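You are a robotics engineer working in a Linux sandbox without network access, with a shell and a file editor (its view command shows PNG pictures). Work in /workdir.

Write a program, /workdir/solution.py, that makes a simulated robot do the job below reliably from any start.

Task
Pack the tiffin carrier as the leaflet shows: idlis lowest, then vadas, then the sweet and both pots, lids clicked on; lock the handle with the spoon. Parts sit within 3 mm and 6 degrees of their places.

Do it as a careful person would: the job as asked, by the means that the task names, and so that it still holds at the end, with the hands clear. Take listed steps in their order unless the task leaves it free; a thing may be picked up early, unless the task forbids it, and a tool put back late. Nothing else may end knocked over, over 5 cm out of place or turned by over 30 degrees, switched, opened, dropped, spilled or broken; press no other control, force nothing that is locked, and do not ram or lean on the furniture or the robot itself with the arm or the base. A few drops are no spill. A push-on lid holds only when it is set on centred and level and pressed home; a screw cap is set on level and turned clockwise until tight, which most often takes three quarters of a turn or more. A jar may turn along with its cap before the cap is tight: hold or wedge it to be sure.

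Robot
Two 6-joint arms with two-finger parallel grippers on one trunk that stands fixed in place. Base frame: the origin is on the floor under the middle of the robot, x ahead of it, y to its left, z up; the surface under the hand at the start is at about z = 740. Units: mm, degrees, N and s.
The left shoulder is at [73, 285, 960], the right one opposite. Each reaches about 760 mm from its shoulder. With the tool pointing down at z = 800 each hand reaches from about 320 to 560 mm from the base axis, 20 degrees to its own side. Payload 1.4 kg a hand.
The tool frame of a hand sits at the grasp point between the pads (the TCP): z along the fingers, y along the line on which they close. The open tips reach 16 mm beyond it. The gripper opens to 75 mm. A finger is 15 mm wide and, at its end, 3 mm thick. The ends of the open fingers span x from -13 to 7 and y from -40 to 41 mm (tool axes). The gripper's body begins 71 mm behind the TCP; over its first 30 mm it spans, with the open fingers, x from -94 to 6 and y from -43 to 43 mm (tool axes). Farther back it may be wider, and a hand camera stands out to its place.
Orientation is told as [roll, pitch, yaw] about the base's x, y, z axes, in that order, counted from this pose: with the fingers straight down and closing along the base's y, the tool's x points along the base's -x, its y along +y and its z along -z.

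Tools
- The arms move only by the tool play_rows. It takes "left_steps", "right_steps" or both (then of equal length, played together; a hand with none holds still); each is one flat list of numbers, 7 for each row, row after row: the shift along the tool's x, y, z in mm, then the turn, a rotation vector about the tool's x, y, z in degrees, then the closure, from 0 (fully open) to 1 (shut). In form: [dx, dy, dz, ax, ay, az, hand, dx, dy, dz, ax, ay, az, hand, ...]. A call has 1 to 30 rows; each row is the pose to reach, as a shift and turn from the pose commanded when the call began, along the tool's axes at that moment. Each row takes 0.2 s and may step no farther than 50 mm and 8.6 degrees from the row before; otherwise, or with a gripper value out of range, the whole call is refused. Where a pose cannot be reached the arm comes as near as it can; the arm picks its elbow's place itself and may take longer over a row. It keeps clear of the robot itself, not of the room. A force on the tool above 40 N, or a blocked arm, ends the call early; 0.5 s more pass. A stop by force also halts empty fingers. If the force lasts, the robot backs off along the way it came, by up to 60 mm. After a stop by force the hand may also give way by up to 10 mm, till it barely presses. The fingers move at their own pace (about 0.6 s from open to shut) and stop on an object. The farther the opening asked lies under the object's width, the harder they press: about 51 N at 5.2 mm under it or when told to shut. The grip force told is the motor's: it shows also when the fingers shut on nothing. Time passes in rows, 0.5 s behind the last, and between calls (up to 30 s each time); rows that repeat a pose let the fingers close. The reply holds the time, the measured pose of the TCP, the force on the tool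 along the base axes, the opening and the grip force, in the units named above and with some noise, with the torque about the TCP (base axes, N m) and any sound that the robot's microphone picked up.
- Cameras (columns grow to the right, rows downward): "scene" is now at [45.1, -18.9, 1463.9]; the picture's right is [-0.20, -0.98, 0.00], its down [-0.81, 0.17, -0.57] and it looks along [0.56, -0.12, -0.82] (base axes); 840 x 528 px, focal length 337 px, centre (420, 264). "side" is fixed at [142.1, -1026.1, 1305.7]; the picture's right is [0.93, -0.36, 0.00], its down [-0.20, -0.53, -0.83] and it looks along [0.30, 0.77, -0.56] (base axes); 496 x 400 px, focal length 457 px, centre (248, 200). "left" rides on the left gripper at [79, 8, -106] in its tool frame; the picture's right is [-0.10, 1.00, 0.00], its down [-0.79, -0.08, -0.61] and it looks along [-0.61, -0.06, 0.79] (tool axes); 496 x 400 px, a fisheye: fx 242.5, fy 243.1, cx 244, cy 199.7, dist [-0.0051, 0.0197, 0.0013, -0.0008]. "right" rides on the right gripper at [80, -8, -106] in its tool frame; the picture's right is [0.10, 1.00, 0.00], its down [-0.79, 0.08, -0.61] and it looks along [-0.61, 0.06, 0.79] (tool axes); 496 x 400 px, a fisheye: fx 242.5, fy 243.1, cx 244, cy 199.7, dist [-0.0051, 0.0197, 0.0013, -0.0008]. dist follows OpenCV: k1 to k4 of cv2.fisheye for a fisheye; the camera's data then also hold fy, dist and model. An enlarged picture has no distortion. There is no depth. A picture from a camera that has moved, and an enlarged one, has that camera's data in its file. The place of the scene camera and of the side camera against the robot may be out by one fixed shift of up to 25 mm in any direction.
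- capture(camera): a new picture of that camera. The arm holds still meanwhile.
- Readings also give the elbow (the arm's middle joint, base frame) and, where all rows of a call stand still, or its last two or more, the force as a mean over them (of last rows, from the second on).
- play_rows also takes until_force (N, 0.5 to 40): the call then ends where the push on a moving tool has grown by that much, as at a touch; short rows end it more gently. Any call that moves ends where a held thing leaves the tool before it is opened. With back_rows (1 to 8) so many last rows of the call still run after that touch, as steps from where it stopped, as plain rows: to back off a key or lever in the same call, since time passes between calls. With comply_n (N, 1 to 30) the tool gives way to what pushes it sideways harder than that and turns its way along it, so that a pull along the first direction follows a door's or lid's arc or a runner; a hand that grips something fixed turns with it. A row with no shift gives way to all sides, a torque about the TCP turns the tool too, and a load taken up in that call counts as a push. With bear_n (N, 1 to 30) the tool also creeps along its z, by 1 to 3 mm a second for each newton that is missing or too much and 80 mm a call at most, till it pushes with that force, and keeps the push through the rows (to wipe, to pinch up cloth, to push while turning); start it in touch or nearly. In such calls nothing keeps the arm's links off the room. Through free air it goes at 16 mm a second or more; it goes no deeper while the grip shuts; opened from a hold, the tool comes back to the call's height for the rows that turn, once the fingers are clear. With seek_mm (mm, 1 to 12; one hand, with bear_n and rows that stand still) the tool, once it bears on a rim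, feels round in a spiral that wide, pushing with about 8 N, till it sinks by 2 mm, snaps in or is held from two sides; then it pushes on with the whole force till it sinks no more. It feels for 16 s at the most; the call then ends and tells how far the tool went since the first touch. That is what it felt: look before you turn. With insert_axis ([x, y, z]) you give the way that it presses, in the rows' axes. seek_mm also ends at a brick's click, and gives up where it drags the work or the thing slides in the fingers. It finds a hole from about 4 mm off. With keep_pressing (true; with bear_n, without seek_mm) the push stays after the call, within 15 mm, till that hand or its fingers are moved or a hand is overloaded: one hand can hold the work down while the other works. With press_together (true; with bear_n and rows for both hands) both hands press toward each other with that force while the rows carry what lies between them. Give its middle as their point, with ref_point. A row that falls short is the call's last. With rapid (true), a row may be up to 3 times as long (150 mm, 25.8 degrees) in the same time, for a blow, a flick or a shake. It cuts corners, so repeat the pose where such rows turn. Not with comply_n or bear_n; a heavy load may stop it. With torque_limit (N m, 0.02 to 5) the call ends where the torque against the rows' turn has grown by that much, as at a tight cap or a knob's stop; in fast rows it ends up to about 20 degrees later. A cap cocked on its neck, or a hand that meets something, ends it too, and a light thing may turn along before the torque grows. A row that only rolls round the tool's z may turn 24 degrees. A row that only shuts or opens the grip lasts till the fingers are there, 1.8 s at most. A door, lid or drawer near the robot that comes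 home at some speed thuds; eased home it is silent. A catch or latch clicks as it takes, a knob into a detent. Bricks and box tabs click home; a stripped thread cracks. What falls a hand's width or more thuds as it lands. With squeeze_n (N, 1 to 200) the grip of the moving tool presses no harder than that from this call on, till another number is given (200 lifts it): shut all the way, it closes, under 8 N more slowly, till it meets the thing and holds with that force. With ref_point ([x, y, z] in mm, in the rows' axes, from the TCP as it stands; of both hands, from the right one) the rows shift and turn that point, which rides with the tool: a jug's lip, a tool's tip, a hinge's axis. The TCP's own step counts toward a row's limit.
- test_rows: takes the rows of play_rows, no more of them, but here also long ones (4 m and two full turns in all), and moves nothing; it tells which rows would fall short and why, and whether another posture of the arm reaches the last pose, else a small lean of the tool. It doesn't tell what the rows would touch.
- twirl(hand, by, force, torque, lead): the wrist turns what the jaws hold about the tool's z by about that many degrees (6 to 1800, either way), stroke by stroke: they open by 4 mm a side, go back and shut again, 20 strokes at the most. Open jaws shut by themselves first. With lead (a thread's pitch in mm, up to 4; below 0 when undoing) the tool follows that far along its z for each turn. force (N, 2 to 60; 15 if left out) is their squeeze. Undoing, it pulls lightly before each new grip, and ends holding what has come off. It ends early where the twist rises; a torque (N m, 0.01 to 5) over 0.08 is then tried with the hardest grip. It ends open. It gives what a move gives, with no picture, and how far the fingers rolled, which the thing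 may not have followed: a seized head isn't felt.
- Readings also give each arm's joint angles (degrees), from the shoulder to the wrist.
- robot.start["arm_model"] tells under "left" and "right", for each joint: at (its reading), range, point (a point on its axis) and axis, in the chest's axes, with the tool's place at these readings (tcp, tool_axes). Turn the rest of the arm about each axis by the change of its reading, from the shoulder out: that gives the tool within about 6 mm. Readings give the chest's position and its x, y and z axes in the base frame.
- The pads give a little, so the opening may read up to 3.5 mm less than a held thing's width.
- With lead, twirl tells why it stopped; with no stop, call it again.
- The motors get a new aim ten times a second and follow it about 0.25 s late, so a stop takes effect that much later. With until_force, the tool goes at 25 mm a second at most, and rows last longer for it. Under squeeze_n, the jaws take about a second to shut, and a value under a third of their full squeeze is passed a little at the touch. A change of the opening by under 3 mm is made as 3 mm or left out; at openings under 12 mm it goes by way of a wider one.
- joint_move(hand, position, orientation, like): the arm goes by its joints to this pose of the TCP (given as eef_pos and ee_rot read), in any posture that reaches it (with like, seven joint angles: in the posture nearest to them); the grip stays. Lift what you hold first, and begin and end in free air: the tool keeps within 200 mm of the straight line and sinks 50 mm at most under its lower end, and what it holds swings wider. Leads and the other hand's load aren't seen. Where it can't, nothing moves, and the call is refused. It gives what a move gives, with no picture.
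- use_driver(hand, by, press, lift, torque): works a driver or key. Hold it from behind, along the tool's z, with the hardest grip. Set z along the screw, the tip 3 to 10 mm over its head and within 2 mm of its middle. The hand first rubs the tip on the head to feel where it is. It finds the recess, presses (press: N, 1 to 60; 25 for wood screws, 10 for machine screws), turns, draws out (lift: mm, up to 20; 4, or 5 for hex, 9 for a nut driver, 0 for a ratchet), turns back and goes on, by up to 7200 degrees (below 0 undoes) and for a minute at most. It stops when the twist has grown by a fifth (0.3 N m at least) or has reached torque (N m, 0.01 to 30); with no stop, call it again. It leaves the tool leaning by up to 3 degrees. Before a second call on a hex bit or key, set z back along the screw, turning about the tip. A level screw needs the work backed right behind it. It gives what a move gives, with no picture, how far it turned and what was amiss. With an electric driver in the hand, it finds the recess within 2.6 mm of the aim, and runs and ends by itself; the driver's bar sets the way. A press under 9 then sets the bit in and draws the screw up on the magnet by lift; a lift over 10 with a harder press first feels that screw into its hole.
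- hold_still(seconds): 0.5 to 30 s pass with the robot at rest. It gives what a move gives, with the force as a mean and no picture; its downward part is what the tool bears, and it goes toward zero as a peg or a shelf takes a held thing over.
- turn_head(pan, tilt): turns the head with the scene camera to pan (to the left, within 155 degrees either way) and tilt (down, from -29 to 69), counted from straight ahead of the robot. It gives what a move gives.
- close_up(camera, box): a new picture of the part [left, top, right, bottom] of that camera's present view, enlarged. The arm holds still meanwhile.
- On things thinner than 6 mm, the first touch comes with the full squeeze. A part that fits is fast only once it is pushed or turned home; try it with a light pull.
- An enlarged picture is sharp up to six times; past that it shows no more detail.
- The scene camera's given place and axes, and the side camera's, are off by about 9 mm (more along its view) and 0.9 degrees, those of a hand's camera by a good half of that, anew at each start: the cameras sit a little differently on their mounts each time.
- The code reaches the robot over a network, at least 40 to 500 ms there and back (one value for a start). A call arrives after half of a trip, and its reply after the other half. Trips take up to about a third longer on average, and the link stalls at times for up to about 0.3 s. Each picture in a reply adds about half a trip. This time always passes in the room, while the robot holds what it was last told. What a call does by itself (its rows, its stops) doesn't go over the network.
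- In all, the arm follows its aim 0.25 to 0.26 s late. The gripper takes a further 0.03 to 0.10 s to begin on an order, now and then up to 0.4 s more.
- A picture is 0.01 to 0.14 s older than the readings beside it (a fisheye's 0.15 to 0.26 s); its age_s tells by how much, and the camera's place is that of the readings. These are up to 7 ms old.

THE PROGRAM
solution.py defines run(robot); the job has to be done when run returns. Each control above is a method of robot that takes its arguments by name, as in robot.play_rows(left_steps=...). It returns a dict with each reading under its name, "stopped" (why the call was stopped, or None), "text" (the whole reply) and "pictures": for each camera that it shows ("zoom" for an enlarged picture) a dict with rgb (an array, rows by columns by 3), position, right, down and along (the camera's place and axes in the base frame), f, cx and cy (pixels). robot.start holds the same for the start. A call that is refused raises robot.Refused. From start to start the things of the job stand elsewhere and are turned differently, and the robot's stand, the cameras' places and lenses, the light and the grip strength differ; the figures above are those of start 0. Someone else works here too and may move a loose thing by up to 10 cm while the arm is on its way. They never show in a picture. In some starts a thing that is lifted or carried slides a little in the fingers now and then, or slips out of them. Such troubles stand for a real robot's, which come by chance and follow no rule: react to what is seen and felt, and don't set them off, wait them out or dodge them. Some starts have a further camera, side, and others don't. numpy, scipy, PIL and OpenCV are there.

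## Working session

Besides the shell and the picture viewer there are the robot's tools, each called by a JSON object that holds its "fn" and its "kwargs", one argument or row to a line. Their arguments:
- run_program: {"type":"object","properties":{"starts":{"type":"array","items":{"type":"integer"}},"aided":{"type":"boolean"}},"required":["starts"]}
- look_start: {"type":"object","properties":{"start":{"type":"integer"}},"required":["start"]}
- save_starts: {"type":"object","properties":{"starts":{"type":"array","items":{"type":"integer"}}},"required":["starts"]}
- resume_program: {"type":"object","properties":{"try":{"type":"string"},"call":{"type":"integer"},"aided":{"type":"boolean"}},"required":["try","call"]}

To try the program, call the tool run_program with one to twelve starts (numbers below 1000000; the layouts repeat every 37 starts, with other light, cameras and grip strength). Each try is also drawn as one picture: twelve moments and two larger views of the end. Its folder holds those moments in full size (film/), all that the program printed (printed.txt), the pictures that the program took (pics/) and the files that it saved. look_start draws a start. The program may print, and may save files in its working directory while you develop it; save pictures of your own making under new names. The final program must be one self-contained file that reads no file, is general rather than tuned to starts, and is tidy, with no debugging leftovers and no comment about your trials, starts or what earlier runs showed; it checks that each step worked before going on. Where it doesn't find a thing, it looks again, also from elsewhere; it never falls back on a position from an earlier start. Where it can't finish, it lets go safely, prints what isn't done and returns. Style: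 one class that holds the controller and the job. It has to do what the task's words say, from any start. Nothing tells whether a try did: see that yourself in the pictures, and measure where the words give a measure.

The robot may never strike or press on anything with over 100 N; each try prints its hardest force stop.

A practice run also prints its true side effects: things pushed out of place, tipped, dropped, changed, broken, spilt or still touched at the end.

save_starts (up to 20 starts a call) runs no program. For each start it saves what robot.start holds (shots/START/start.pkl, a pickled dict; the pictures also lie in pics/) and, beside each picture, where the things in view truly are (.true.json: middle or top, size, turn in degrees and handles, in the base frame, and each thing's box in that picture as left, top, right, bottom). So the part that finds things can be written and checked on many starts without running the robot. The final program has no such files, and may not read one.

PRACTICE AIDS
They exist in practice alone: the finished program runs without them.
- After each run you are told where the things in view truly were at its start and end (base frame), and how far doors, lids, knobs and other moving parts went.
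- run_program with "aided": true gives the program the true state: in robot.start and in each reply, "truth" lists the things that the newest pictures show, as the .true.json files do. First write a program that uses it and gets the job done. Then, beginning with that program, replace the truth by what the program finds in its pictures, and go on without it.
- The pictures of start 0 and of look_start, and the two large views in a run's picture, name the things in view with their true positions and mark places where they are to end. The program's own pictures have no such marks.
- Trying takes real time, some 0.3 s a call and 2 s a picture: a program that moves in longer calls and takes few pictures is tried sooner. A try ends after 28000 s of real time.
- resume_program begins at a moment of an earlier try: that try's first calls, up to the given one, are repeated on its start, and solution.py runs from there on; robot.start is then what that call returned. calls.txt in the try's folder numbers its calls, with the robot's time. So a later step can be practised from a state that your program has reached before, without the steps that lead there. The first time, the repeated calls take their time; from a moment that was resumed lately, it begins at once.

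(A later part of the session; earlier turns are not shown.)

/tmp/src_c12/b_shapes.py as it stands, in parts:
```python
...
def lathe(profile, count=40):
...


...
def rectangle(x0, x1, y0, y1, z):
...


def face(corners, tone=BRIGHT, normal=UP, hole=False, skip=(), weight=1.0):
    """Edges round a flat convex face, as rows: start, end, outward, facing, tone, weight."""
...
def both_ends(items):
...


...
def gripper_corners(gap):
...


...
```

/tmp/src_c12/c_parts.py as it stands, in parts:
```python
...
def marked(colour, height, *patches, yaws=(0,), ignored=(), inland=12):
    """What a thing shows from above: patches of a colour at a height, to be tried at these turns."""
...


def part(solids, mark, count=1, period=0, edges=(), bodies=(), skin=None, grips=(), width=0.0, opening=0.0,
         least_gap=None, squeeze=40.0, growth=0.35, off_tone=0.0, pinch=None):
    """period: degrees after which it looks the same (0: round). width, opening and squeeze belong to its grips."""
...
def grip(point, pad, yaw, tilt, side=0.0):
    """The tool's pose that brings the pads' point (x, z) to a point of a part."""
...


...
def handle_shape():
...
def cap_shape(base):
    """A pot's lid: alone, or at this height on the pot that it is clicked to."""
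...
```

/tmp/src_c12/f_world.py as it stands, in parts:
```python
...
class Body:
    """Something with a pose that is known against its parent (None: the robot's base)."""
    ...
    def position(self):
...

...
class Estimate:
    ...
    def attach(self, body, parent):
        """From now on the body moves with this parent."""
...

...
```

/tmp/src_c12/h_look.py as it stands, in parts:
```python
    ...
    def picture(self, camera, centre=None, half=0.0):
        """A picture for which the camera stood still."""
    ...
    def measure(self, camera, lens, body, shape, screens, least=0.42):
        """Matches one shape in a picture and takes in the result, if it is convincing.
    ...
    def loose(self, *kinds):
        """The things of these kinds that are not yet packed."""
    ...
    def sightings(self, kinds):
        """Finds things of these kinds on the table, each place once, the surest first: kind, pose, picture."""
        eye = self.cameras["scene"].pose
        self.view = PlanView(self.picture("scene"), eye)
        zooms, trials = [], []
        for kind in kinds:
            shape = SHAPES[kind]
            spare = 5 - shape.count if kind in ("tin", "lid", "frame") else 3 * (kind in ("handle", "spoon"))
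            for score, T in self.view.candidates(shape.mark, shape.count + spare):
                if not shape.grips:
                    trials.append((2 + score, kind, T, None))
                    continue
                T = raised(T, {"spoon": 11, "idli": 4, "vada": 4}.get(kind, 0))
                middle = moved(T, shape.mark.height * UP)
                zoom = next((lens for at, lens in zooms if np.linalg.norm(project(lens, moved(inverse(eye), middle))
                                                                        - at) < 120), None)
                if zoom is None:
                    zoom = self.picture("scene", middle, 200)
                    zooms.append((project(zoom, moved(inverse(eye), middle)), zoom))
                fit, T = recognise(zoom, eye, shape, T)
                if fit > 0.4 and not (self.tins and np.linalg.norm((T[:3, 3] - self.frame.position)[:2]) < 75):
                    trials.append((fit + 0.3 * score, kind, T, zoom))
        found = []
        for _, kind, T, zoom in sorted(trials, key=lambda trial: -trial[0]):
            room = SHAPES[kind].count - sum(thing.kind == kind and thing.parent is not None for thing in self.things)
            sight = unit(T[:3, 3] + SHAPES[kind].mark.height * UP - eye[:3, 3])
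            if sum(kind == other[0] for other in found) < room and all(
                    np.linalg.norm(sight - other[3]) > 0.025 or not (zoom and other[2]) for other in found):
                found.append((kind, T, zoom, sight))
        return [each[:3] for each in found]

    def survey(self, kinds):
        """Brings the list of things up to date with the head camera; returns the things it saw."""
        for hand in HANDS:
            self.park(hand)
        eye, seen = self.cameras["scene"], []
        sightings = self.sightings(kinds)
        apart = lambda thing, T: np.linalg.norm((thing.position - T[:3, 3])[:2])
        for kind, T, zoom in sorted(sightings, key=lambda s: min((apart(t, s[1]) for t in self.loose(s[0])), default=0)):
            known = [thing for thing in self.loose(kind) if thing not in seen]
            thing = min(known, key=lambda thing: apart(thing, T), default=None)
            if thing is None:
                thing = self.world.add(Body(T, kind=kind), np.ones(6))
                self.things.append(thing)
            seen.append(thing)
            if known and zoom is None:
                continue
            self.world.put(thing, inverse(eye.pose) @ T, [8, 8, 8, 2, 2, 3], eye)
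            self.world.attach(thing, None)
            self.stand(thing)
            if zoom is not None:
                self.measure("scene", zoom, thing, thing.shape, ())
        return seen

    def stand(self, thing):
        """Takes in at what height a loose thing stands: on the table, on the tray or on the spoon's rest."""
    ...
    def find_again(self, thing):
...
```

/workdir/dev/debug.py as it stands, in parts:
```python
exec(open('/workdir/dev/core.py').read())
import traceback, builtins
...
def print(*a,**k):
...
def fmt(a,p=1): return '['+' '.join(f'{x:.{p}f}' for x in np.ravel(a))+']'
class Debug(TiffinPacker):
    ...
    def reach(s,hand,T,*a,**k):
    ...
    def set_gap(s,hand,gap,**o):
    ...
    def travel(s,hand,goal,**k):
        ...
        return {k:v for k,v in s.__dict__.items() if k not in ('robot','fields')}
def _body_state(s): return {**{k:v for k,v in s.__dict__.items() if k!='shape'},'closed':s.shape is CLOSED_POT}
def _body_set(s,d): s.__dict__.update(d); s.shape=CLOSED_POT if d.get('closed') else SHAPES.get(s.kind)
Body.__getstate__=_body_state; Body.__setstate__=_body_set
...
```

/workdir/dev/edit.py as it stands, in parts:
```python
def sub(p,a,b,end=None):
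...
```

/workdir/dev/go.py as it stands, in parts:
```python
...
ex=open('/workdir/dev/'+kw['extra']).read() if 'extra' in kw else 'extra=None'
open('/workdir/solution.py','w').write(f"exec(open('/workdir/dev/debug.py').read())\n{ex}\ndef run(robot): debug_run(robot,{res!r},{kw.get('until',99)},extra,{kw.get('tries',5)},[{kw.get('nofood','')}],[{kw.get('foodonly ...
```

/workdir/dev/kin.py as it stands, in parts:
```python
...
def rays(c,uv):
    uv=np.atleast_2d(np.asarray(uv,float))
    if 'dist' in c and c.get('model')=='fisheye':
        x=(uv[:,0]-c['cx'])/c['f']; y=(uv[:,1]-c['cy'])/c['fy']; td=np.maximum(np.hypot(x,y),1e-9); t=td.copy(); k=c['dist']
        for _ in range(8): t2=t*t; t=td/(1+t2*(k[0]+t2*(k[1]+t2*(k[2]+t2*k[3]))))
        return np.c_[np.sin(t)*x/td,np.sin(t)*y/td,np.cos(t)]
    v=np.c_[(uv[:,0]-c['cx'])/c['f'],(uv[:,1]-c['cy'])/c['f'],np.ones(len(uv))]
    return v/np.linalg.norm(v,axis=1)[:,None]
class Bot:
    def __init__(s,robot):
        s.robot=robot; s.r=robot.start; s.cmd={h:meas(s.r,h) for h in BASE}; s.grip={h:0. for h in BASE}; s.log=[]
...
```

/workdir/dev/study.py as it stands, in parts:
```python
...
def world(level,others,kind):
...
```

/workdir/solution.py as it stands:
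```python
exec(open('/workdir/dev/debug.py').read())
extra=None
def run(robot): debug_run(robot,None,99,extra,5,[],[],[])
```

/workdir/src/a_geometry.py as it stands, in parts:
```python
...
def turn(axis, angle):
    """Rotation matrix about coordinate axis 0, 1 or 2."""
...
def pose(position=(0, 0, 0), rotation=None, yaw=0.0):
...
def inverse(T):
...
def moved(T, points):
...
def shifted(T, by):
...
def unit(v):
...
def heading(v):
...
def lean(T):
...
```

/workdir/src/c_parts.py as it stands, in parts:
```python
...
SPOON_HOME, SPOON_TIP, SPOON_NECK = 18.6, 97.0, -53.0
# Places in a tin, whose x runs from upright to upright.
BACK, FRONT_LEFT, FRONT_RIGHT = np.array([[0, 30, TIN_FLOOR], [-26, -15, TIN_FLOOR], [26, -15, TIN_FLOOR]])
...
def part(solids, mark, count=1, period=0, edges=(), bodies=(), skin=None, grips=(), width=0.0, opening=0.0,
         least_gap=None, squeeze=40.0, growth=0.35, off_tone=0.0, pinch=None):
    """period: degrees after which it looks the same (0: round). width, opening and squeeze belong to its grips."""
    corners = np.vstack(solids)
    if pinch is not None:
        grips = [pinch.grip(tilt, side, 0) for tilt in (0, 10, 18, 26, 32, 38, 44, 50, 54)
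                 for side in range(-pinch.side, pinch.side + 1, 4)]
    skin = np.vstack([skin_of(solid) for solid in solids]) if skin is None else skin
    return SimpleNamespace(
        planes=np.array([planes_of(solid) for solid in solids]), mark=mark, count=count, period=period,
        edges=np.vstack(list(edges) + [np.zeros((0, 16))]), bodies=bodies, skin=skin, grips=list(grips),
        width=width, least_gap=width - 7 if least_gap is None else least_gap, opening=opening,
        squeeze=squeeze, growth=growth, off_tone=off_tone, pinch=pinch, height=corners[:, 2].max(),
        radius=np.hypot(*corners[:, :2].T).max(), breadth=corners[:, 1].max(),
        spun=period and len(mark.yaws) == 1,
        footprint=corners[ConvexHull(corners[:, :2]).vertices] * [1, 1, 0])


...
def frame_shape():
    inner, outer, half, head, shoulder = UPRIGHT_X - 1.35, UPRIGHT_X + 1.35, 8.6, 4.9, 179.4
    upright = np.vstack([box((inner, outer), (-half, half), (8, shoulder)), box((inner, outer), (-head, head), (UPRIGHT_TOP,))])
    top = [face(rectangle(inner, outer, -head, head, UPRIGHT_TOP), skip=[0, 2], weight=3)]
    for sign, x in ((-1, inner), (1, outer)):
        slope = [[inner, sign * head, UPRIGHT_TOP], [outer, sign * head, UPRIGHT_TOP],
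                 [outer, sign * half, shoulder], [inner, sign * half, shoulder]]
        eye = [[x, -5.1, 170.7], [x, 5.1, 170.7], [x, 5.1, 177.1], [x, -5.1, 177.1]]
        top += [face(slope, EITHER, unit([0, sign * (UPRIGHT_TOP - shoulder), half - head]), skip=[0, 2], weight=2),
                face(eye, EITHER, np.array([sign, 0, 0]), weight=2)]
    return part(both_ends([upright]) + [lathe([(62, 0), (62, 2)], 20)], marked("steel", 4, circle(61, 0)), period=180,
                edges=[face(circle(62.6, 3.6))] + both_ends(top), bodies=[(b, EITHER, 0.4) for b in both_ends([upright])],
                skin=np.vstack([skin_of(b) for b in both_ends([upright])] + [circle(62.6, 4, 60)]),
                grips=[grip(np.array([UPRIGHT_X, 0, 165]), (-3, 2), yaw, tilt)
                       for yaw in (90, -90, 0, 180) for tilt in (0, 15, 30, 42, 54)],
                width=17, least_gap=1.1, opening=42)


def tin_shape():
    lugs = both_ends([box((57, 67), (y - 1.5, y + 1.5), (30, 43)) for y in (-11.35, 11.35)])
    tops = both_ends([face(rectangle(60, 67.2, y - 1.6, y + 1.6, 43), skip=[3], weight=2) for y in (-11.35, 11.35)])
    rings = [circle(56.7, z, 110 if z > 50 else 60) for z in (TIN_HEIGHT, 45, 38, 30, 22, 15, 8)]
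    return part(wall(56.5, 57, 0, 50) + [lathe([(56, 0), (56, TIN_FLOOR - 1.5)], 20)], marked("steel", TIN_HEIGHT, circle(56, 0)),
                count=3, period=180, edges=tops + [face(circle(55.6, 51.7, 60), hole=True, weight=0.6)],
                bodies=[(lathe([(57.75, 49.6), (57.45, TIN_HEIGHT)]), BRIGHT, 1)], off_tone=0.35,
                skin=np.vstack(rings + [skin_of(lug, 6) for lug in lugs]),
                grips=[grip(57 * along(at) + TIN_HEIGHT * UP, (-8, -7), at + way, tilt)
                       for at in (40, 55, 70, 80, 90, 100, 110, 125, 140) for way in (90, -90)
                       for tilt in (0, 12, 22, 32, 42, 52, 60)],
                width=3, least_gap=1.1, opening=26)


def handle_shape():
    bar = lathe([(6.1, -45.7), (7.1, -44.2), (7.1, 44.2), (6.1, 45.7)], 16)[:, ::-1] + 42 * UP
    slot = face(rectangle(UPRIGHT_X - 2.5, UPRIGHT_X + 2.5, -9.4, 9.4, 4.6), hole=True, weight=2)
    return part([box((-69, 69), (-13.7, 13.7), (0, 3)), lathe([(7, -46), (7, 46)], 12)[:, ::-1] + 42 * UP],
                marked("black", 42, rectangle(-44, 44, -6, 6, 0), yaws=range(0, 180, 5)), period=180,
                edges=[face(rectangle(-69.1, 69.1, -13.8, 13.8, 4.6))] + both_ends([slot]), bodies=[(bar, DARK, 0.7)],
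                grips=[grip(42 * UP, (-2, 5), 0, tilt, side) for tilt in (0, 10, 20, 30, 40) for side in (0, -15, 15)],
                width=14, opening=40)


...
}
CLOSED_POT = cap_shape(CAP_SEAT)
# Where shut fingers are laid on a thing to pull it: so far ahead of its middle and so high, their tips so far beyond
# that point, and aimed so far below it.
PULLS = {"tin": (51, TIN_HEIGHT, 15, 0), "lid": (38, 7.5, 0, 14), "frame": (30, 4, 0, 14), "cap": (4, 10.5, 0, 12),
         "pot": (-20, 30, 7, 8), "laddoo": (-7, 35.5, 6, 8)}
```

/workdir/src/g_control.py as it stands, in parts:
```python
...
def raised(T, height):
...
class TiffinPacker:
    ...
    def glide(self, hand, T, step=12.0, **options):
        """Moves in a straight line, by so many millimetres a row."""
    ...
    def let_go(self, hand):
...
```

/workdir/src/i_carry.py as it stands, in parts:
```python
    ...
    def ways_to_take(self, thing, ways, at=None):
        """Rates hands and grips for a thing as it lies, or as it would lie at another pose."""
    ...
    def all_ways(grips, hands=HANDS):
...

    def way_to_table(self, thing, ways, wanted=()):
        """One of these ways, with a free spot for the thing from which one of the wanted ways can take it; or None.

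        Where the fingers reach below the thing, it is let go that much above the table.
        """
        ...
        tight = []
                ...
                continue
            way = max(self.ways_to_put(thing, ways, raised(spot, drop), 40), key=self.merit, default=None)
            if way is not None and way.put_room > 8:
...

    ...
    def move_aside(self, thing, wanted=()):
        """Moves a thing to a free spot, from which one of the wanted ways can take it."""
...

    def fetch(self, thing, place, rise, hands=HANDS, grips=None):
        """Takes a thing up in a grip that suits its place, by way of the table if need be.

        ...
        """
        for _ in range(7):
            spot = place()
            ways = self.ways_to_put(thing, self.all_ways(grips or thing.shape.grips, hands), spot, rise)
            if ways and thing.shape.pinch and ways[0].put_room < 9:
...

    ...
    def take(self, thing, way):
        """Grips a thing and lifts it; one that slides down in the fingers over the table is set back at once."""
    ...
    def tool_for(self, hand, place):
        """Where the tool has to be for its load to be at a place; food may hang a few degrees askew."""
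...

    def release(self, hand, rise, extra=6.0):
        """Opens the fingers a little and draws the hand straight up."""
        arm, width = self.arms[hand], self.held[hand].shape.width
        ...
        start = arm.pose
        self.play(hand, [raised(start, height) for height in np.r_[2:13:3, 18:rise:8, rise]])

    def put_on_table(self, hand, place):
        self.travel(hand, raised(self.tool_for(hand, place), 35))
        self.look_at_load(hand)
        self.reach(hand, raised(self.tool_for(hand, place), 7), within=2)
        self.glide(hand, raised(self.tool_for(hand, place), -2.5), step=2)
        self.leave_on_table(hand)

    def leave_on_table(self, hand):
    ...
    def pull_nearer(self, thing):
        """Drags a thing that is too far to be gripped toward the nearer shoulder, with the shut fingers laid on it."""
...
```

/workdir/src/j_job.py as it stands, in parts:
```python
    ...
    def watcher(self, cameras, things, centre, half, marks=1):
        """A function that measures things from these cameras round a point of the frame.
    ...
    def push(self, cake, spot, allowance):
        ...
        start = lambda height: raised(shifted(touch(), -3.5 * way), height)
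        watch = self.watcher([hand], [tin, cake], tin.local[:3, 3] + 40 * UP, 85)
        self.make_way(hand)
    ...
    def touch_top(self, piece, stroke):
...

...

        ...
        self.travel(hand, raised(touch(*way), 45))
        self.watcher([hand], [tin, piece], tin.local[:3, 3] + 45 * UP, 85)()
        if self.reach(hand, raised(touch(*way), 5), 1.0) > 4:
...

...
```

```bash
cd /workdir; cat > /tmp/e2.py <<'E'
exec(open('/workdir/dev/edit.py').read())
sub('c','''def handle_shape():
    bar = lathe([(6.1, -45.7), (7.1, -44.2), (7.1, 44.2), (6.1, 45.7)], 16)[:, ::-1] + 42 * UP
    slot = face(rectangle(UPRIGHT_X - 2.5, UPRIGHT_X + 2.5, -9.4, 9.4, 4.6), hole=True, weight=2)
    return part([box((-69, 69), (-13.7, 13.7), (0, 3)), lathe([(7, -46), (7, 46)], 12)[:, ::-1] + 42 * UP],
                marked("black", 42, rectangle(-44, 44, -6, 6, 0), yaws=range(0, 180, 5)), period=180,
                edges=[face(rectangle(-69.1, 69.1, -13.8, 13.8, 4.6))] + both_ends([slot]), bodies=[(bar, DARK, 0.7)],
                grips=[grip(42 * UP, (-2, 5), 0, tilt, side) for tilt in (0, 10, 20, 30, 40) for side in (0, -15, 15)],
                width=14, opening=40)
''','''def handle_shape(toppled=False):
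    bar = lathe([(6.1, -45.7), (7.1, -44.2), (7.1, 44.2), (6.1, 45.7)], 16)[:, ::-1] + 42 * UP
    solids = [box((-69, 69), (-13.7, 13.7), (0, 3)), lathe([(7, -46), (7, 46)], 12)[:, ::-1] + 42 * UP]
    mark = marked("black", 7 if toppled else 42, rectangle(-44, 44, -6, 6, 0), yaws=range(0, 180, 5))
    if toppled:
        plate = box((-69, 69), (-13.8, 13.8), (0, 4.6))
        return part([moved(TOPPLED, solid) for solid in solids], mark, period=360, spun=True, width=14, opening=32,
                    bodies=[(moved(TOPPLED, bar), DARK, 1), (moved(TOPPLED, plate), EITHER, 0.7)],
                    grips=[grip(7 * UP, (0, pad), yaw, tilt, side * np.cos(yaw * DEG)) for side, pad in ((-8, 11.5), (0, 9.5))
                           for yaw in (0, 180) for tilt in (0, 12, 24)])
    slot = face(rectangle(UPRIGHT_X - 2.5, UPRIGHT_X + 2.5, -9.4, 9.4, 4.6), hole=True, weight=2)
    return part(solids, mark, period=180,
                edges=[face(rectangle(-69.1, 69.1, -13.8, 13.8, 4.6))] + both_ends([slot]), bodies=[(bar, DARK, 0.7)],
                grips=[grip(42 * UP, (-2, 5), 0, tilt, side) for tilt in (0, 10, 20, 30, 40) for side in (0, -15, 15)],
                width=14, opening=40)
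''')
sub('c','''# Places in a tin, whose''','''TOPPLED = pose((0, 41.4, 14.4), turn(0, 100))  # how the handle lies on its bar and on an edge of its plate
ROCKED = pose(5 * UP, turn(0, 20))  # from this tilt it drops back onto its plate
# Places in a tin, whose''')
sub('c','''growth=0.35, off_tone=0.0, pinch=None):
    """period: degrees after which it looks the same (0: round). width, opening and squeeze belong to its grips."""
''','''growth=0.35, off_tone=0.0, pinch=None, spun=False):
    """period: degrees after which it looks the same (0: round); spun: its mark does not tell how it is turned.

    width, opening and squeeze belong to its grips.
    """
''')
sub('c','''breadth=corners[:, 1].max(),
        spun=period and len(mark.yaws) == 1,
''','''breadth=corners[:, 1].max(), spun=spun,
''')
sub('c','''width=17, least_gap=1.1, opening=42)''','''width=17, least_gap=1.1, opening=42, spun=True)''')
sub('c','''width=3, least_gap=1.1, opening=26)''','''width=3, least_gap=1.1, opening=26, spun=True)''')
sub('c','''CLOSED_POT = cap_shape(CAP_SEAT)''','''CLOSED_POT, TOPPLED_HANDLE = cap_shape(CAP_SEAT), handle_shape(toppled=True)''')
sub('c','''"lid": (38, 7.5, 0, 14), "frame": (30, 4, 0, 14)''','''"lid": (38, 7.5, 0, 30), "frame": (30, 4, 0, 30)''')
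sub('h','''the surest first: kind, pose, picture."""''','''the surest first."""''')
sub('h','''        for kind in kinds:
            shape = SHAPES[kind]
''','''        for kind, shape in [(kind, SHAPES[kind]) for kind in kinds] + [("handle", TOPPLED_HANDLE)] * ("handle" in kinds):
''')
sub('h','''trials.append((2 + score, kind, T, None))''','''trials.append((2 + score, kind, shape, T, None))''')
sub('h','''trials.append((fit + 0.3 * score, kind, T, zoom))''','''trials.append((fit + 0.3 * score, kind, shape, T, zoom))''')
sub('h','''        for _, kind, T, zoom in sorted(trials''','''        for _, kind, shape, T, zoom in sorted(trials''')
sub('h','''            room = SHAPES[kind].count - sum(thing.kind == kind and thing.parent is not None for thing in self.things)
            sight = unit(T[:3, 3] + SHAPES[kind].mark.height * UP - eye[:3, 3])
            if sum(kind == other[0] for other in found) < room and all(
                    np.linalg.norm(sight - other[3]) > 0.025 or not (zoom and other[2]) for other in found):
                found.append((kind, T, zoom, sight))
        return [each[:3] for each in found]
''','''            room = shape.count - sum(thing.kind == kind and thing.parent is not None for thing in self.things)
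            sight = unit(T[:3, 3] + shape.mark.height * UP - eye[:3, 3])
            if sum(kind == other.kind for other in found) < room and all(
                    np.linalg.norm(sight - other.sight) > 0.025 or not (zoom and other.zoom) for other in found):
                found.append(SimpleNamespace(kind=kind, shape=shape, pose=T, zoom=zoom, sight=sight))
        return found
''')
sub('h','''        apart = lambda thing, T: np.linalg.norm((thing.position - T[:3, 3])[:2])
''','''        apart = lambda thing, found: np.linalg.norm((thing.position - found.pose[:3, 3])[:2])
        for found in sorted(sightings, key=lambda found: min((apart(t, found) for t in self.loose(found.kind)), default=0)):
            known = [thing for thing in self.loose(found.kind) if thing not in seen]
            thing = min(known, key=lambda thing: apart(thing, found), default=None)
            if thing is None:
                thing = self.world.add(Body(found.pose, kind=found.kind), np.ones(6))
                self.things.append(thing)
            seen.append(thing)
            if known and found.zoom is None:
                continue
            thing.shape = found.shape if thing.kind == "handle" else thing.shape
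            self.world.put(thing, inverse(eye.pose) @ found.pose, [8, 8, 8, 2, 2, 3], eye)
            self.world.attach(thing, None)
            self.stand(thing)
            if found.zoom is not None:
                self.measure("scene", found.zoom, thing, thing.shape, ())
        return seen
''',end='''        return seen
''')
sub('i','''    def way_to_table(self, thing, ways, wanted=()):''','''    def way_to_table(self, thing, ways, wanted=(), posture=np.eye(4)):''')
sub('i','''raised(spot, drop), 40)''','''raised(spot, drop) @ posture, 40)''')
sub('i','''        for _ in range(7):
            spot = place()
''','''        for _ in range(8):
            if thing.shape is TOPPLED_HANDLE:
                self.stand_up(thing)
                continue
            spot = place()
''')
sub('i','''    def fetch(self, thing''','''    def stand_up(self, handle):
        """Takes a toppled handle by its bar, and swings the hand over till it can drop back onto its plate."""
        ways = [way for way in self.ways_to_take(handle, self.all_ways(handle.shape.grips)) if way.take_room > 3]
        wanted = self.all_ways([grip(42 * UP, (-2, 5), yaw, 15) for yaw in (0, 180)], ("right",))
        way = ways and self.way_to_table(handle, ways, wanted, ROCKED @ inverse(TOPPLED))
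        if not way:
            self.move_aside(handle)
        elif self.take(handle, way):
            self.lower_to_table(way.hand, way.place)
            self.release(way.hand, 50, 20, unit(0.2 * UP - self.arms[way.hand].pose[:3, 2]))
            self.find_again(handle)

    def fetch(self, thing''')
sub('i','''    def release(self, hand, rise, extra=6.0):
        """Opens the fingers a little and draws the hand straight up."""''','''    def release(self, hand, rise, extra=6.0, way=UP):
        """Opens the fingers a little and draws the hand straight away."""''')
sub('i','''[raised(start, height) for height in np.r_[2:13:3, 18:rise:8, rise]]''','''[shifted(start, far * way) for far in np.r_[2:13:3, 18:rise:8, rise]]''')
sub('i','''    def put_on_table(self, hand, place):
''','''    def put_on_table(self, hand, place):
        self.lower_to_table(hand, place)
        self.leave_on_table(hand)

    def lower_to_table(self, hand, place):
''')
sub('i','''-2.5), step=2)
        self.leave_on_table(hand)
''','''-2.5), step=2)
''')
sub('j','''watch = self.watcher([hand], [tin, cake], tin.local[:3, 3] + 40 * UP, 85)''','''watch = self.watcher([hand], [tin, cake], tin.local[:3, 3] + 40 * UP, 85, marks=2)''')
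sub('j','''self.watcher([hand], [tin, piece], tin.local[:3, 3] + 45 * UP, 85)()''','''self.watcher([hand], [tin, piece], tin.local[:3, 3] + 45 * UP, 85, marks=2)()''')
E
cat dev/edit.py; python /tmp/e2.py; sed -n '/def survey/,/def stand(/p' src/h_look.py; grep -n "sightings" dev/*.py | head
```

```text
def sub(p,a,b,end=None):
    p='/workdir/src/'+[f for f in __import__('os').listdir('/workdir/src') if f.startswith(p)][0]; s=open(p).read()
    assert s.count(a)==1,(p,a,s.count(a))
    if end is None: s=s.replace(a,b)
    else:
        i=s.index(a); j=s.index(end,i+1) if end else len(s); s=s[:i]+b+s[j:]
    open(p,'w').write(s)
    def survey(self, kinds):
        """Brings the list of things up to date with the head camera; returns the things it saw."""
        for hand in HANDS:
            self.park(hand)
        eye, seen = self.cameras["scene"], []
        sightings = self.sightings(kinds)
        apart = lambda thing, found: np.linalg.norm((thing.position - found.pose[:3, 3])[:2])
        for found in sorted(sightings, key=lambda found: min((apart(t, found) for t in self.loose(found.kind)), default=0)):
            known = [thing for thing in self.loose(found.kind) if thing not in seen]
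            thing = min(known, key=lambda thing: apart(thing, found), default=None)
            if thing is None:
                thing = self.world.add(Body(found.pose, kind=found.kind), np.ones(6))
                self.things.append(thing)
            seen.append(thing)
            if known and found.zoom is None:
                continue
            thing.shape = found.shape if thing.kind == "handle" else thing.shape
            self.world.put(thing, inverse(eye.pose) @ found.pose, [8, 8, 8, 2, 2, 3], eye)
            self.world.attach(thing, None)
            self.stand(thing)
            if found.zoom is not None:
                self.measure("scene", found.zoom, thing, thing.shape, ())
        return seen
        return seen

    def stand(self, thing):
```

```bash
cd /workdir; python - <<'E'
exec(open('/workdir/dev/edit.py').read())
sub('h','''        return seen
        return seen
''','''        return seen
''')
s=open('dev/debug.py').read()
s=s.replace("'closed':s.shape is CLOSED_POT}","'closed':s.shape is CLOSED_POT,'toppled':s.shape is TOPPLED_HANDLE}").replace("s.shape=CLOSED_POT if d.get('closed') else SHAPES.get(s.kind)","s.shape=CLOSED_POT if d.get('closed') else TOPPLED_HANDLE if d.get('toppled') else SHAPES.get(s.kind)")
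open('dev/debug.py','w').write(s)
exec(open('/workdir/dev/core.py').read())
for g in TOPPLED_HANDLE.grips: print(round(180-lean(g)),round(180-lean(ROCKED@inverse(TOPPLED)@g)),moved(g,gripper_corners(32))[:,2].min().round(1),moved(ROCKED@inverse(TOPPLED)@g,gripper_corners(32))[:,2].min().round(1))
print(TOPPLED_HANDLE.skin.min(0),TOPPLED_HANDLE.skin.max(0),moved(ROCKED,SHAPES['handle'].skin).min(0))
E
cat > dev/x_topple.py <<'E'
def extra(J):
    lid=J.loose('lid')[0]; h=J.loose('handle')[0]
    def tr(name): print('   TRUTH',[(t['centre'],t['yaw'],t['tilt']) for t in J.robot.truth if t['name']==name])
    for k in range(3):
        ways=J.ways_to_take(lid,J.all_ways(lid.shape.grips))
        if max([w.take_room for w in ways]+[0])>3: break
        p=lid.position.copy(); J.pull_nearer(lid); print('   LID MOVED',lid.position-p)
    for rep in range(2):
        way=max(J.ways_to_take(h,J.all_ways(h.shape.grips[:9:3],('right',))),key=lambda w:w.take_room); way.put_room=0
        if not J.take(h,way): continue
        arm=J.arms['right']; sg=1 if rep else -1
        place=pose(np.r_[h.position[:2],TABLE+16],yaw=heading(h.pose[:,0]))@pose(rotation=turn(0,58*sg))
        J.travel('right',raised(J.tool_for('right',place),20)); J.reach('right',J.tool_for('right',place))
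        J.let_go('right'); J.set_gap('right',70); J.glide('right',shifted(arm.pose,-60*arm.pose[:3,2]))
        J.find_again(h); print('   FOUND toppled',h.shape is TOPPLED_HANDLE,fmt(h.position),heading(h.pose[:,0])); tr('carrying handle')
        for k in range(3):
            if h.shape is not TOPPLED_HANDLE: break
            t0=time.time(); J.stand_up(h); print('   STOOD',h.shape is not TOPPLED_HANDLE,fmt(h.position),heading(h.pose[:,0]),time.time()-t0); tr('carrying handle')
E
python dev/go.py until=2 extra=x_topple.py
```

```text
8 88 0.9 4.3
14 88 -0.3 3.8
25 89 -1.2 2.8
8 88 0.9 4.3
14 88 -0.3 3.8
25 89 -1.2 2.8
0 80 1.5 15.6
12 80 0.3 15.1
24 81 -0.7 14.0
0 80 1.5 15.6
12 80 0.3 15.1
24 81 -0.7 14.0
[-69.    -6.86   0.21] [69.   43.78 27.89] [-69.   -21.26   0.31]
```

```bash
cd /workdir; python - <<'E'
exec(open('/workdir/dev/edit.py').read())
sub('c','''grips=[grip(7 * UP, (0, pad), yaw, tilt, side * np.cos(yaw * DEG)) for side, pad in ((-8, 11.5), (0, 9.5))
                           for yaw in (0, 180) for tilt in (0, 12, 24)])''','''grips=[grip(7 * UP, (0, 9.6 + tilt / 13 + side / 4), yaw, tilt, side * np.cos(yaw * DEG))
                           for side, yaw, tilt in product((8, 0), (0, 180), (0, 12, 24))])''')
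exec(open('/workdir/dev/core.py').read())
for g in TOPPLED_HANDLE.grips: print(round(180-lean(g)),round(180-lean(ROCKED@inverse(TOPPLED)@g)),moved(g,gripper_corners(32))[:,2].min().round(1),moved(ROCKED@inverse(TOPPLED)@g,gripper_corners(32))[:,2].min().round(1))
E
```

```text
8 72 1.0 25.6
14 72 0.7 25.6
25 73 0.6 25.7
8 72 1.0 25.6
14 72 0.7 25.6
25 73 0.6 25.7
0 80 1.6 15.6
12 80 1.3 15.3
24 81 1.1 14.3
0 80 1.6 15.6
12 80 1.3 15.3
24 81 1.1 14.3
```

{"fn": "run_program", "kwargs": {
  "starts": [56,38,14,49],
  "aided": true
}}

```text
start 56: the program ran to its end; ended at 292 s after 155 calls; force stops 0; side effects: none; picture: runs/037_start56/film.png
truly, at the start (base frame, mm): tiffin frame middle [543.0, -250.0, 833.0], turned 174.0 degrees; tiffin tin middle [388.0, -171.0, 766.0], turned 178.0 degrees; tiffin tin middle [549.0, -409.0, 766.0], turned 172.0 degrees; tiffin tin middle [644.0, 6.0, 766.0], turned 8.0 degrees; idli middle [431.0, 158.0, 755.0], turned -100.0 degrees; vada middle [354.0, 172.0, 754.0], turned -100.0 degrees; idli middle [417.0, 81.0, 755.0], turned -100.0 degrees; vada middle [340.0, 95.0, 754.0], turned -100.0 degrees; idli middle [403.0, 5.0, 755.0], turned -100.0 degrees; vada middle [326.0, 18.0, 754.0], turned -100.0 degrees; chutney pot middle [428.0, -316.0, 755.0], turned -163.0 degrees; chutney pot middle [324.0, -393.0, 755.0], turned -67.0 degrees; laddoo sweet middle [268.0, -199.0, 758.0], turned -69.0 degrees; tiffin lid middle [644.0, -688.0, 752.0], turned -14.0 degrees; carrying handle middle [443.0, -518.0, 765.0], turned 169.0 degrees; tiffin spoon middle [361.0, -661.0, 754.0], turned -91.0 degrees
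truly, at the end (base frame, mm): tiffin frame middle [543.0, -250.0, 833.0], turned 174.0 degrees; tiffin tin middle [388.0, -171.0, 766.0], turned 178.0 degrees; tiffin tin middle [564.0, -408.0, 766.0], turned 172.0 degrees; tiffin tin middle [644.0, 6.0, 766.0], turned 8.0 degrees; idli middle [431.0, 158.0, 755.0], turned -100.0 degrees; vada middle [354.0, 172.0, 754.0], turned -100.0 degrees; idli middle [417.0, 81.0, 755.0], turned -100.0 degrees; vada middle [340.0, 95.0, 754.0], turned -100.0 degrees; idli middle [403.0, 5.0, 755.0], turned -100.0 degrees; vada middle [326.0, 18.0, 754.0], turned -100.0 degrees; chutney pot middle [428.0, -316.0, 755.0], turned -163.0 degrees; chutney pot middle [324.0, -393.0, 755.0], turned -67.0 degrees; laddoo sweet middle [268.0, -199.0, 758.0], turned -69.0 degrees; tiffin lid middle [630.0, -677.0, 752.0], turned -14.0 degrees; carrying handle middle [490.0, -579.0, 765.0], turned -90.0 degrees; tiffin spoon middle [361.0, -661.0, 754.0], turned -91.0 degrees

start 38: the program ran to its end; ended at 334 s after 181 calls; force stops 0; side effects: none; picture: runs/037_start38/film.png
truly, at the start (base frame, mm): tiffin frame middle [556.0, -135.0, 833.0], turned -173.0 degrees; tiffin tin middle [645.0, 53.0, 766.0], turned -177.0 degrees; tiffin tin middle [667.0, -326.0, 766.0], turned -141.0 degrees; tiffin tin middle [635.0, 285.0, 766.0], turned -23.0 degrees; idli middle [475.0, 275.0, 755.0], turned -91.0 degrees; vada middle [397.0, 276.0, 754.0], turned -91.0 degrees; idli middle [474.0, 197.0, 755.0], turned -91.0 degrees; vada middle [396.0, 198.0, 754.0], turned -91.0 degrees; idli middle [472.0, 119.0, 755.0], turned -91.0 degrees; vada middle [394.0, 120.0, 754.0], turned -91.0 degrees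; chutney pot middle [354.0, -136.0, 755.0], turned 155.0 degrees; chutney pot middle [513.0, -445.0, 755.0], turned -68.0 degrees; laddoo sweet middle [432.0, -196.0, 758.0], turned 21.0 degrees; tiffin lid middle [751.0, -512.0, 752.0], turned -8.0 degrees; carrying handle middle [507.0, -587.0, 765.0], turned 36.0 degrees; tiffin spoon middle [403.0, -490.0, 754.0], turned -92.0 degrees
truly, at the end (base frame, mm): tiffin frame middle [556.0, -135.0, 833.0], turned -173.0 degrees; tiffin tin middle [645.0, 53.0, 766.0], turned -177.0 degrees; tiffin tin middle [667.0, -326.0, 766.0], turned -141.0 degrees; tiffin tin middle [635.0, 285.0, 766.0], turned -23.0 degrees; idli middle [475.0, 275.0, 755.0], turned -91.0 degrees; vada middle [397.0, 276.0, 754.0], turned -91.0 degrees; idli middle [474.0, 197.0, 755.0], turned -91.0 degrees; vada middle [396.0, 198.0, 754.0], turned -91.0 degrees; idli middle [472.0, 119.0, 755.0], turned -91.0 degrees; vada middle [394.0, 120.0, 754.0], turned -91.0 degrees; chutney pot middle [354.0, -136.0, 755.0], turned 155.0 degrees; chutney pot middle [513.0, -445.0, 755.0], turned -68.0 degrees; laddoo sweet middle [432.0, -196.0, 758.0], turned 21.0 degrees; tiffin lid middle [725.0, -494.0, 752.0], turned -8.0 degrees; carrying handle middle [538.0, -568.0, 765.0], turned -30.0 degrees; tiffin spoon middle [403.0, -490.0, 754.0], turned -92.0 degrees

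start 14: the program ran to its end; ended at 120 s after 72 calls; force stops 0; side effects: tiffin handle is still touched; picture: runs/037_start14/film.png
truly, at the start (base frame, mm): tiffin frame middle [547.0, -155.0, 833.0], turned -86.0 degrees; tiffin tin middle [588.0, 23.0, 766.0], turned 169.0 degrees; tiffin tin middle [601.0, -330.0, 766.0], turned 147.0 degrees; tiffin tin middle [598.0, 216.0, 766.0], turned -118.0 degrees; idli middle [434.0, 248.0, 755.0], turned -94.0 degrees; vada middle [356.0, 253.0, 754.0], turned -94.0 degrees; idli middle [429.0, 171.0, 755.0], turned -94.0 degrees; vada middle [351.0, 175.0, 754.0], turned -94.0 degrees; idli middle [424.0, 93.0, 755.0], turned -94.0 degrees; vada middle [346.0, 98.0, 754.0], turned -94.0 degrees; chutney pot middle [301.0, -475.0, 755.0], turned 179.0 degrees; chutney pot middle [435.0, -110.0, 755.0], turned 83.0 degrees; laddoo sweet middle [349.0, -53.0, 758.0], turned -24.0 degrees; tiffin lid middle [635.0, -564.0, 752.0], turned -68.0 degrees; carrying handle middle [455.0, -566.0, 765.0], turned -67.0 degrees; tiffin spoon middle [372.0, -502.0, 754.0], turned -95.0 degrees
truly, at the end (base frame, mm): tiffin frame middle [547.0, -155.0, 833.0], turned -86.0 degrees; tiffin tin middle [588.0, 23.0, 766.0], turned 169.0 degrees; tiffin tin middle [601.0, -330.0, 766.0], turned 147.0 degrees; tiffin tin middle [598.0, 216.0, 766.0], turned -118.0 degrees; idli middle [434.0, 248.0, 755.0], turned -94.0 degrees; vada middle [356.0, 253.0, 754.0], turned -94.0 degrees; idli middle [429.0, 171.0, 755.0], turned -94.0 degrees; vada middle [351.0, 175.0, 754.0], turned -94.0 degrees; idli middle [424.0, 93.0, 755.0], turned -94.0 degrees; vada middle [346.0, 98.0, 754.0],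 turned -94.0 degrees; chutney pot middle [301.0, -475.0, 755.0], turned 179.0 degrees; chutney pot middle [435.0, -110.0, 755.0], turned 83.0 degrees; laddoo sweet middle [349.0, -53.0, 758.0], turned -24.0 degrees; tiffin lid middle [635.0, -564.0, 752.0], turned -68.0 degrees; carrying handle middle [453.0, -564.0, 787.0], turned -67.0 degrees; tiffin spoon middle [372.0, -502.0, 754.0], turned -95.0 degrees
FAILED Trouble('no clear way for the right arm')

start 49: the program ran to its end; ended at 251 s after 123 calls; force stops 0; side effects: tiffin handle is still touched; picture: runs/037_start49/film.png
truly, at the start (base frame, mm): tiffin frame middle [665.0, -193.0, 833.0], turned 173.0 degrees; tiffin tin middle [644.0, -20.0, 766.0], turned -102.0 degrees; tiffin tin middle [583.0, -383.0, 766.0], turned -6.0 degrees; tiffin tin middle [715.0, 167.0, 766.0], turned -169.0 degrees; idli middle [502.0, 174.0, 755.0], turned -91.0 degrees; vada middle [424.0, 175.0, 754.0], turned -91.0 degrees; idli middle [501.0, 96.0, 755.0], turned -91.0 degrees; vada middle [423.0, 97.0, 754.0], turned -91.0 degrees; idli middle [500.0, 18.0, 755.0], turned -91.0 degrees; vada middle [422.0, 19.0, 754.0], turned -91.0 degrees; chutney pot middle [501.0, -268.0, 755.0], turned 113.0 degrees; chutney pot middle [422.0, -326.0, 755.0], turned 86.0 degrees; laddoo sweet middle [461.0, -175.0, 758.0], turned -34.0 degrees; tiffin lid middle [718.0, -614.0, 752.0], turned 145.0 degrees; carrying handle middle [450.0, -547.0, 765.0], turned 98.0 degrees; tiffin spoon middle [331.0, -585.0, 754.0], turned -95.0 degrees
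truly, at the end (base frame, mm): tiffin frame middle [665.0, -193.0, 833.0], turned 173.0 degrees; tiffin tin middle [644.0, -20.0, 766.0], turned -102.0 degrees; tiffin tin middle [583.0, -383.0, 766.0], turned -6.0 degrees; tiffin tin middle [715.0, 167.0, 766.0], turned -169.0 degrees; idli middle [502.0, 174.0, 755.0], turned -91.0 degrees; vada middle [424.0, 175.0, 754.0], turned -91.0 degrees; idli middle [501.0, 96.0, 755.0], turned -91.0 degrees; vada middle [423.0, 97.0, 754.0], turned -91.0 degrees; idli middle [500.0, 18.0, 755.0], turned -91.0 degrees; vada middle [422.0, 19.0, 754.0], turned -91.0 degrees; chutney pot middle [501.0, -268.0, 755.0], turned 113.0 degrees; chutney pot middle [422.0, -326.0, 755.0], turned 86.0 degrees; laddoo sweet middle [461.0, -175.0, 758.0], turned -34.0 degrees; tiffin lid middle [696.0, -600.0, 752.0], turned 145.0 degrees; carrying handle middle [447.0, -545.0, 788.0], turned 98.0 degrees; tiffin spoon middle [331.0, -585.0, 754.0], turned -95.0 degrees
FAILED Trouble('no clear way for the right arm')
```

```bash
cd /workdir; for s in 56 38 49; do echo == $s; sed -n '/^END/,$p' runs/037_start$s/log.txt | grep -vE "gap|Trace|File|^    [a-z^~]" | cut -c1-150 | grep -E "pull|LID|TAKE|taken|FOUND|TRUTH|STOOD|handle0|TROUBLE|STOP|travel right to .* [5-8][0-9][] ]" | head -60; done
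```

```text
== 56
   #60 NOTE pull lid right 80 0.00 140.00 0.64
   #66 NOTE pull touch [10.80 -8.54 -1.86] [-3.5, 2.3, 4.2]
   #67 NOTE pulled [-51.07 35.24 -9.99] [2.3, -1.5, 1.5]
      #71 travel right to [-85 255 50 0 16 0] miss 2.5
   LID MOVED [-16.33  10.39   0.02]
  #77 TAKE handle0 right tilt 10 side 0 room 39/0 at [455 -520 740]
      ~81 r handle0 ok1 sc 0.77 sh 0.84 su 2 ch [1.8 0.6 -0.5 0.2 -0.2 0.2] pr [2.1 2.3 1.7]
      ~83 r handle0 ok1 sc 0.75 sh 0.76 su 1 ch [0.1 -0.5 0.1 -0.0 -0.0 -0.0] pr [0.8 0.6 1.0]
      ~87 r handle0 ok1 sc 0.82 sh 0.56 su 0 ch [-0.3 -0.3 -0.3 -0.4 0.3 -0.1] pr [1.5 1.1 1.2]
  #87 taken True in hand off [0.1 0.2 1.1 0.2 0.2 -0.0]
      #95 travel right to [-85 255 50 0 16 0] miss 1.0
      ~97 s handle0 ok1 sc 0.91 sh 1.00 su 0 ch [0.4 -0.3 -0.0 -0.0 0.0 -0.1] pr [8.0 8.0 0.6]
   FOUND toppled False [453.0 -513.7 740.0] 168.4367442402954
   TRUTH [([441.0, -512.0, 765.0], 169.0, 0)]
  #102 TAKE handle0 right tilt 10 side 0 room 39/0 at [453 -514 740]
      ~106 r handle0 ok1 sc 0.76 sh 0.84 su 1 ch [0.8 0.7 -0.3 0.1 -0.1 0.1] pr [1.8 1.8 1.5]
      ~108 r handle0 ok1 sc 0.74 sh 0.83 su 0 ch [0.1 -0.3 0.1 -0.0 -0.0 -0.0] pr [0.8 0.5 0.9]
      ~112 r handle0 ok1 sc 0.81 sh 0.60 su 1 ch [-0.4 -0.4 -0.6 -0.4 0.6 -0.2] pr [1.5 1.1 1.1]
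  #112 taken True in hand off [-0.8 -0.5 -1.1 -0.6 0.9 -0.4]
      #113 travel right to [-34 453 -159 13 6 59] miss 20.1
      #120 travel right to [-85 255 50 0 16 0] miss 2.3
      ~122 s handle0 ok2 sc 0.61 sh 1.00 su 1 ch [-2.0 1.3 -0.2 0.1 -0.0 -0.6] pr [8.0 8.0 0.6]
   FOUND toppled True [423.9 -551.6 740.0] -12.645095735292925
   TRUTH [([415.0, -532.0, 751.0], 168.0, 103)]
  #127 TAKE handle0 right tilt 12 side 0 room 11/13 at [424 -552 740]
      ~131 r handle0 ok1 sc 0.70 sh 0.70 su 3 ch [-0.4 1.7 0.6 0.2 0.0 0.0] pr [1.8 1.7 1.5]
      ~133 r handle0 ok1 sc 0.67 sh 0.80 su 2 ch [-0.3 -0.6 0.5 0.0 -0.0 -0.0] pr [0.9 0.6 0.9]
      ~137 r handle0 ok1 sc 0.65 sh 0.68 su 2 ch [0.2 -0.2 -0.4 1.3 -0.5 -0.4] pr [1.5 0.8 1.1]
  #137 taken True in hand off [0.3 -0.1 -0.9 1.5 -0.6 -0.4]
      ~140 r handle0 ok1 sc 0.73 sh 0.68 su 1 ch [0.2 0.0 -0.5 0.3 0.0 -0.1] pr [0.6 0.5 0.7]
      #148 travel right to [-85 255 50 0 16 0] miss 2.3
      ~152 s handle0 ok1 sc 0.92 sh 1.00 su 0 ch [-0.4 -0.4 0.1 0.0 0.0 0.1] pr [8.0 8.0 0.6]
   STOOD True [502.2 -581.2 740.0] 89.17955414326879 86.51865196228027
   TRUTH [([490.0, -579.0, 765.0], -90.0, 0)]
== 38
   #59 NOTE pull lid right 80 -15.00 140.00 0.64
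   #65 NOTE pull touch [11.99 -4.55 -1.75] [-0.4, -0.4, 2.9]
   #66 NOTE pulled [-45.83 35.15 -0.50] [2.4, -0.2, 2.6]
      #70 travel right to [-85 255 50 0 16 0] miss 4.6
   LID MOVED [-25.41  18.59   0.03]
  #76 TAKE handle0 right tilt 20 side 0 room 39/0 at [486 -601 740]
      #79 travel right to [-36 520 -133 69 20 -0] miss 4.9
      ~80 r handle0 ok1 sc 0.82 sh 0.74 su 3 ch [2.3 -1.9 0.6 -0.2 -0.2 0.2] pr [2.4 2.4 2.4]
      ~82 r handle0 ok1 sc 0.78 sh 0.83 su 1 ch [-0.3 -0.4 0.4 -0.1 0.2 -0.0] pr [0.7 0.8 1.1]
      ~87 r handle0 ok1 sc 0.78 sh 0.67 su 0 ch [-0.2 -0.1 0.0 -0.1 0.6 0.1] pr [1.5 1.1 1.2]
  #87 taken True in hand off [-1.4 0.9 -3.3 0.9 0.7 0.3]
      #88 travel right to [-34 480 -158 86 11 -61] miss 6.0
      #95 travel right to [-85 255 50 0 16 0] miss 1.3
      ~97 s handle0 ok1 sc 0.67 sh 1.00 su 0 ch [-0.1 3.1 0.1 0.0 -0.0 -0.2] pr [8.0 8.0 0.7]
   FOUND toppled True [457.9 -559.6 740.0] -145.42125869255747
   TRUTH [([487.0, -560.0, 751.0], 36.0, 103)]
  #102 TAKE handle0 right tilt 12 side -8 room 21/26 at [458 -560 740]
      #105 travel right to [-33 473 -154 68 12 -8] miss 1.7
      ~106 r handle0 ok1 sc 0.67 sh 0.83 su 4 ch [0.6 -1.5 1.3 0.1 -0.2 0.1] pr [1.8 2.1 1.6]
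      ~108 r handle0 ok1 sc 0.62 sh 0.86 su 3 ch [0.9 -0.1 0.3 0.1 -0.1 -0.1] pr [0.7 0.8 0.9]
      ~112 r handle0 ok1 sc 0.63 sh 0.78 su 4 ch [0.9 -0.5 -0.0 1.1 -0.8 -1.4] pr [1.4 0.8 1.1]
  #112 taken True in hand off [0.2 -0.2 1.9 1.9 -0.6 -1.6]
      #114 travel right to [-34 532 -138 -38 3 74] miss 1.0
      ~115 r handle0 ok1 sc 0.63 sh 0.89 su 1 ch [-0.5 -0.0 -0.0 0.5 0.3 0.0] pr [0.6 0.5 0.7]
      #122 travel right to [-85 255 50 0 16 0] miss 2.7
      ~125 s handle0 ok1 sc 0.72 sh 1.00 su 0 ch [-1.3 -0.2 0.0 0.0 0.0 -0.0] pr [8.0 8.0 0.7]
   STOOD True [502.4 -599.5 740.0] 119.08611738506183 88.39595031738281
   TRUTH [([523.0, -584.0, 765.0], -59.0, 0)]
  #130 TAKE handle0 right tilt 20 side 0 room 39/0 at [502 -600 740]
      ~133 r handle0 ok1 sc 0.88 sh 0.75 su 2 ch [1.6 1.7 0.6 0.1 -0.3 0.1] pr [1.9 1.9 1.7]
      ~135 r handle0 ok2 sc 0.83 sh 0.74 su 0 ch [1.4 -1.8 -0.4 0.1 0.0 -0.3] pr [0.7 0.5 1.0]
      ~139 r handle0 ok1 sc 0.77 sh 0.63 su 1 ch [-0.1 0.4 -0.7 0.4 0.3 0.0] pr [1.5 1.1 1.2]
  #139 taken True in hand off [-1.0 -0.1 -1.1 -0.2 0.4 0.1]
      #140 travel right to [-38 510 -159 -41 11 60] miss 1.9
      #147 travel right to [-85 255 50 0 16 0] miss 1.9
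      ~149 s handle0 ok1 sc 0.73 sh 1.00 su 0 ch [-4.9 -0.9 -0.2 -0.0 -0.0 -0.1] pr [8.0 8.0 0.7]
   FOUND toppled True [451.8 -621.5 740.0] -63.17794943179032
   TRUTH [([488.0, -599.0, 751.0], -61.0, 103)]
  #154 TAKE handle0 right tilt 24 side 8 room 16/14 at [452 -621 740]
      ~157 r handle0 ok1 sc 0.75 sh 0.76 su 4 ch [-0.2 1.2 1.6 0.2 -0.2 0.1] pr [1.9 1.7 1.7]
      ~159 r handle0 ok2 sc 0.66 sh 0.60 su 3 ch [0.1 -1.9 0.2 0.2 0.1 0.3] pr [0.9 0.6 0.9]
      ~163 r handle0 ok1 sc 0.63 sh 0.65 su 6 ch [1.0 -0.3 -0.0 1.1 -0.5 2.5] pr [1.5 0.8 1.1]
  #163 taken True in hand off [0.2 -0.4 0.3 1.1 -0.4 2.5]
      ~166 r handle0 ok1 sc 0.67 sh 0.69 su 4 ch [1.5 0.6 -1.0 1.1 -0.1 -0.0] pr [0.9 0.6 0.8]
      #174 travel right to [-85 255 50 0 16 0] miss 2.6
      ~177 s handle0 ok1 sc 0.69 sh 1.00 su 0 ch [0.5 -0.2 0.0 0.0 0.0 -0.0] pr [8.0 8.0 0.6]
   STOOD True [518.6 -583.8 740.0] 148.43367796089203 81.14321756362915
   TRUTH [([538.0, -568.0, 765.0], -30.0, 0)]
== 49
   #59 NOTE pull lid right 80 0.00 136.00 0.69
   #65 NOTE pull touch [11.24 -4.74 -1.79] [-4.4, 2.0, 3.2]
   #66 NOTE pulled [-56.03 28.40 -9.71] [2.9, -1.9, 1.3]
      #70 travel right to [-85 255 50 0 16 0] miss 1.1
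   LID MOVED [-1.57  0.57  0.01]
   #76 NOTE pull lid right 80 0.00 140.00 0.64
   #84 NOTE pull touch [11.26 -4.96 -1.36] [-0.2, 0.9, 2.8]
   #85 NOTE pulled [-56.33 28.09 -9.59] [2.8, -1.6, 1.2]
      #89 travel right to [-85 255 50 0 16 0] miss 3.2
   LID MOVED [-13.29   7.59   0.  ]
   #95 NOTE pull lid right 80 0.00 140.00 0.64
   #103 NOTE pull touch [11.53 -6.03 -1.24] [0.6, 0.1, 3.6]
   #104 NOTE pulled [-55.77 28.51 -9.84] [1.8, -1.5, 1.2]
      #108 travel right to [-85 255 50 0 16 0] miss 2.5
   LID MOVED [-7.5   4.86  0.  ]
  #114 TAKE handle0 right tilt 10 side 0 room 39/0 at [451 -544 740]
      ~117 r handle0 ok1 sc 0.89 sh 0.85 su 1 ch [0.5 0.1 -0.5 -0.2 -0.1 0.2] pr [2.5 1.8 1.6]
      ~119 r handle0 ok1 sc 0.89 sh 0.84 su 0 ch [0.2 0.1 0.1 -0.0 -0.1 -0.0] pr [0.7 0.7 1.0]
      ~123 r handle0 ok1 sc 0.88 sh 0.61 su 1 ch [0.6 -0.8 0.1 -0.7 0.1 -0.2] pr [1.5 1.1 1.2]
  #123 taken True in hand off [1.3 0.1 0.1 0.2 0.0 -0.1]
   TROUBLE no clear way for the right arm @ <module>/run/debug_run/extra/travel/travel
```

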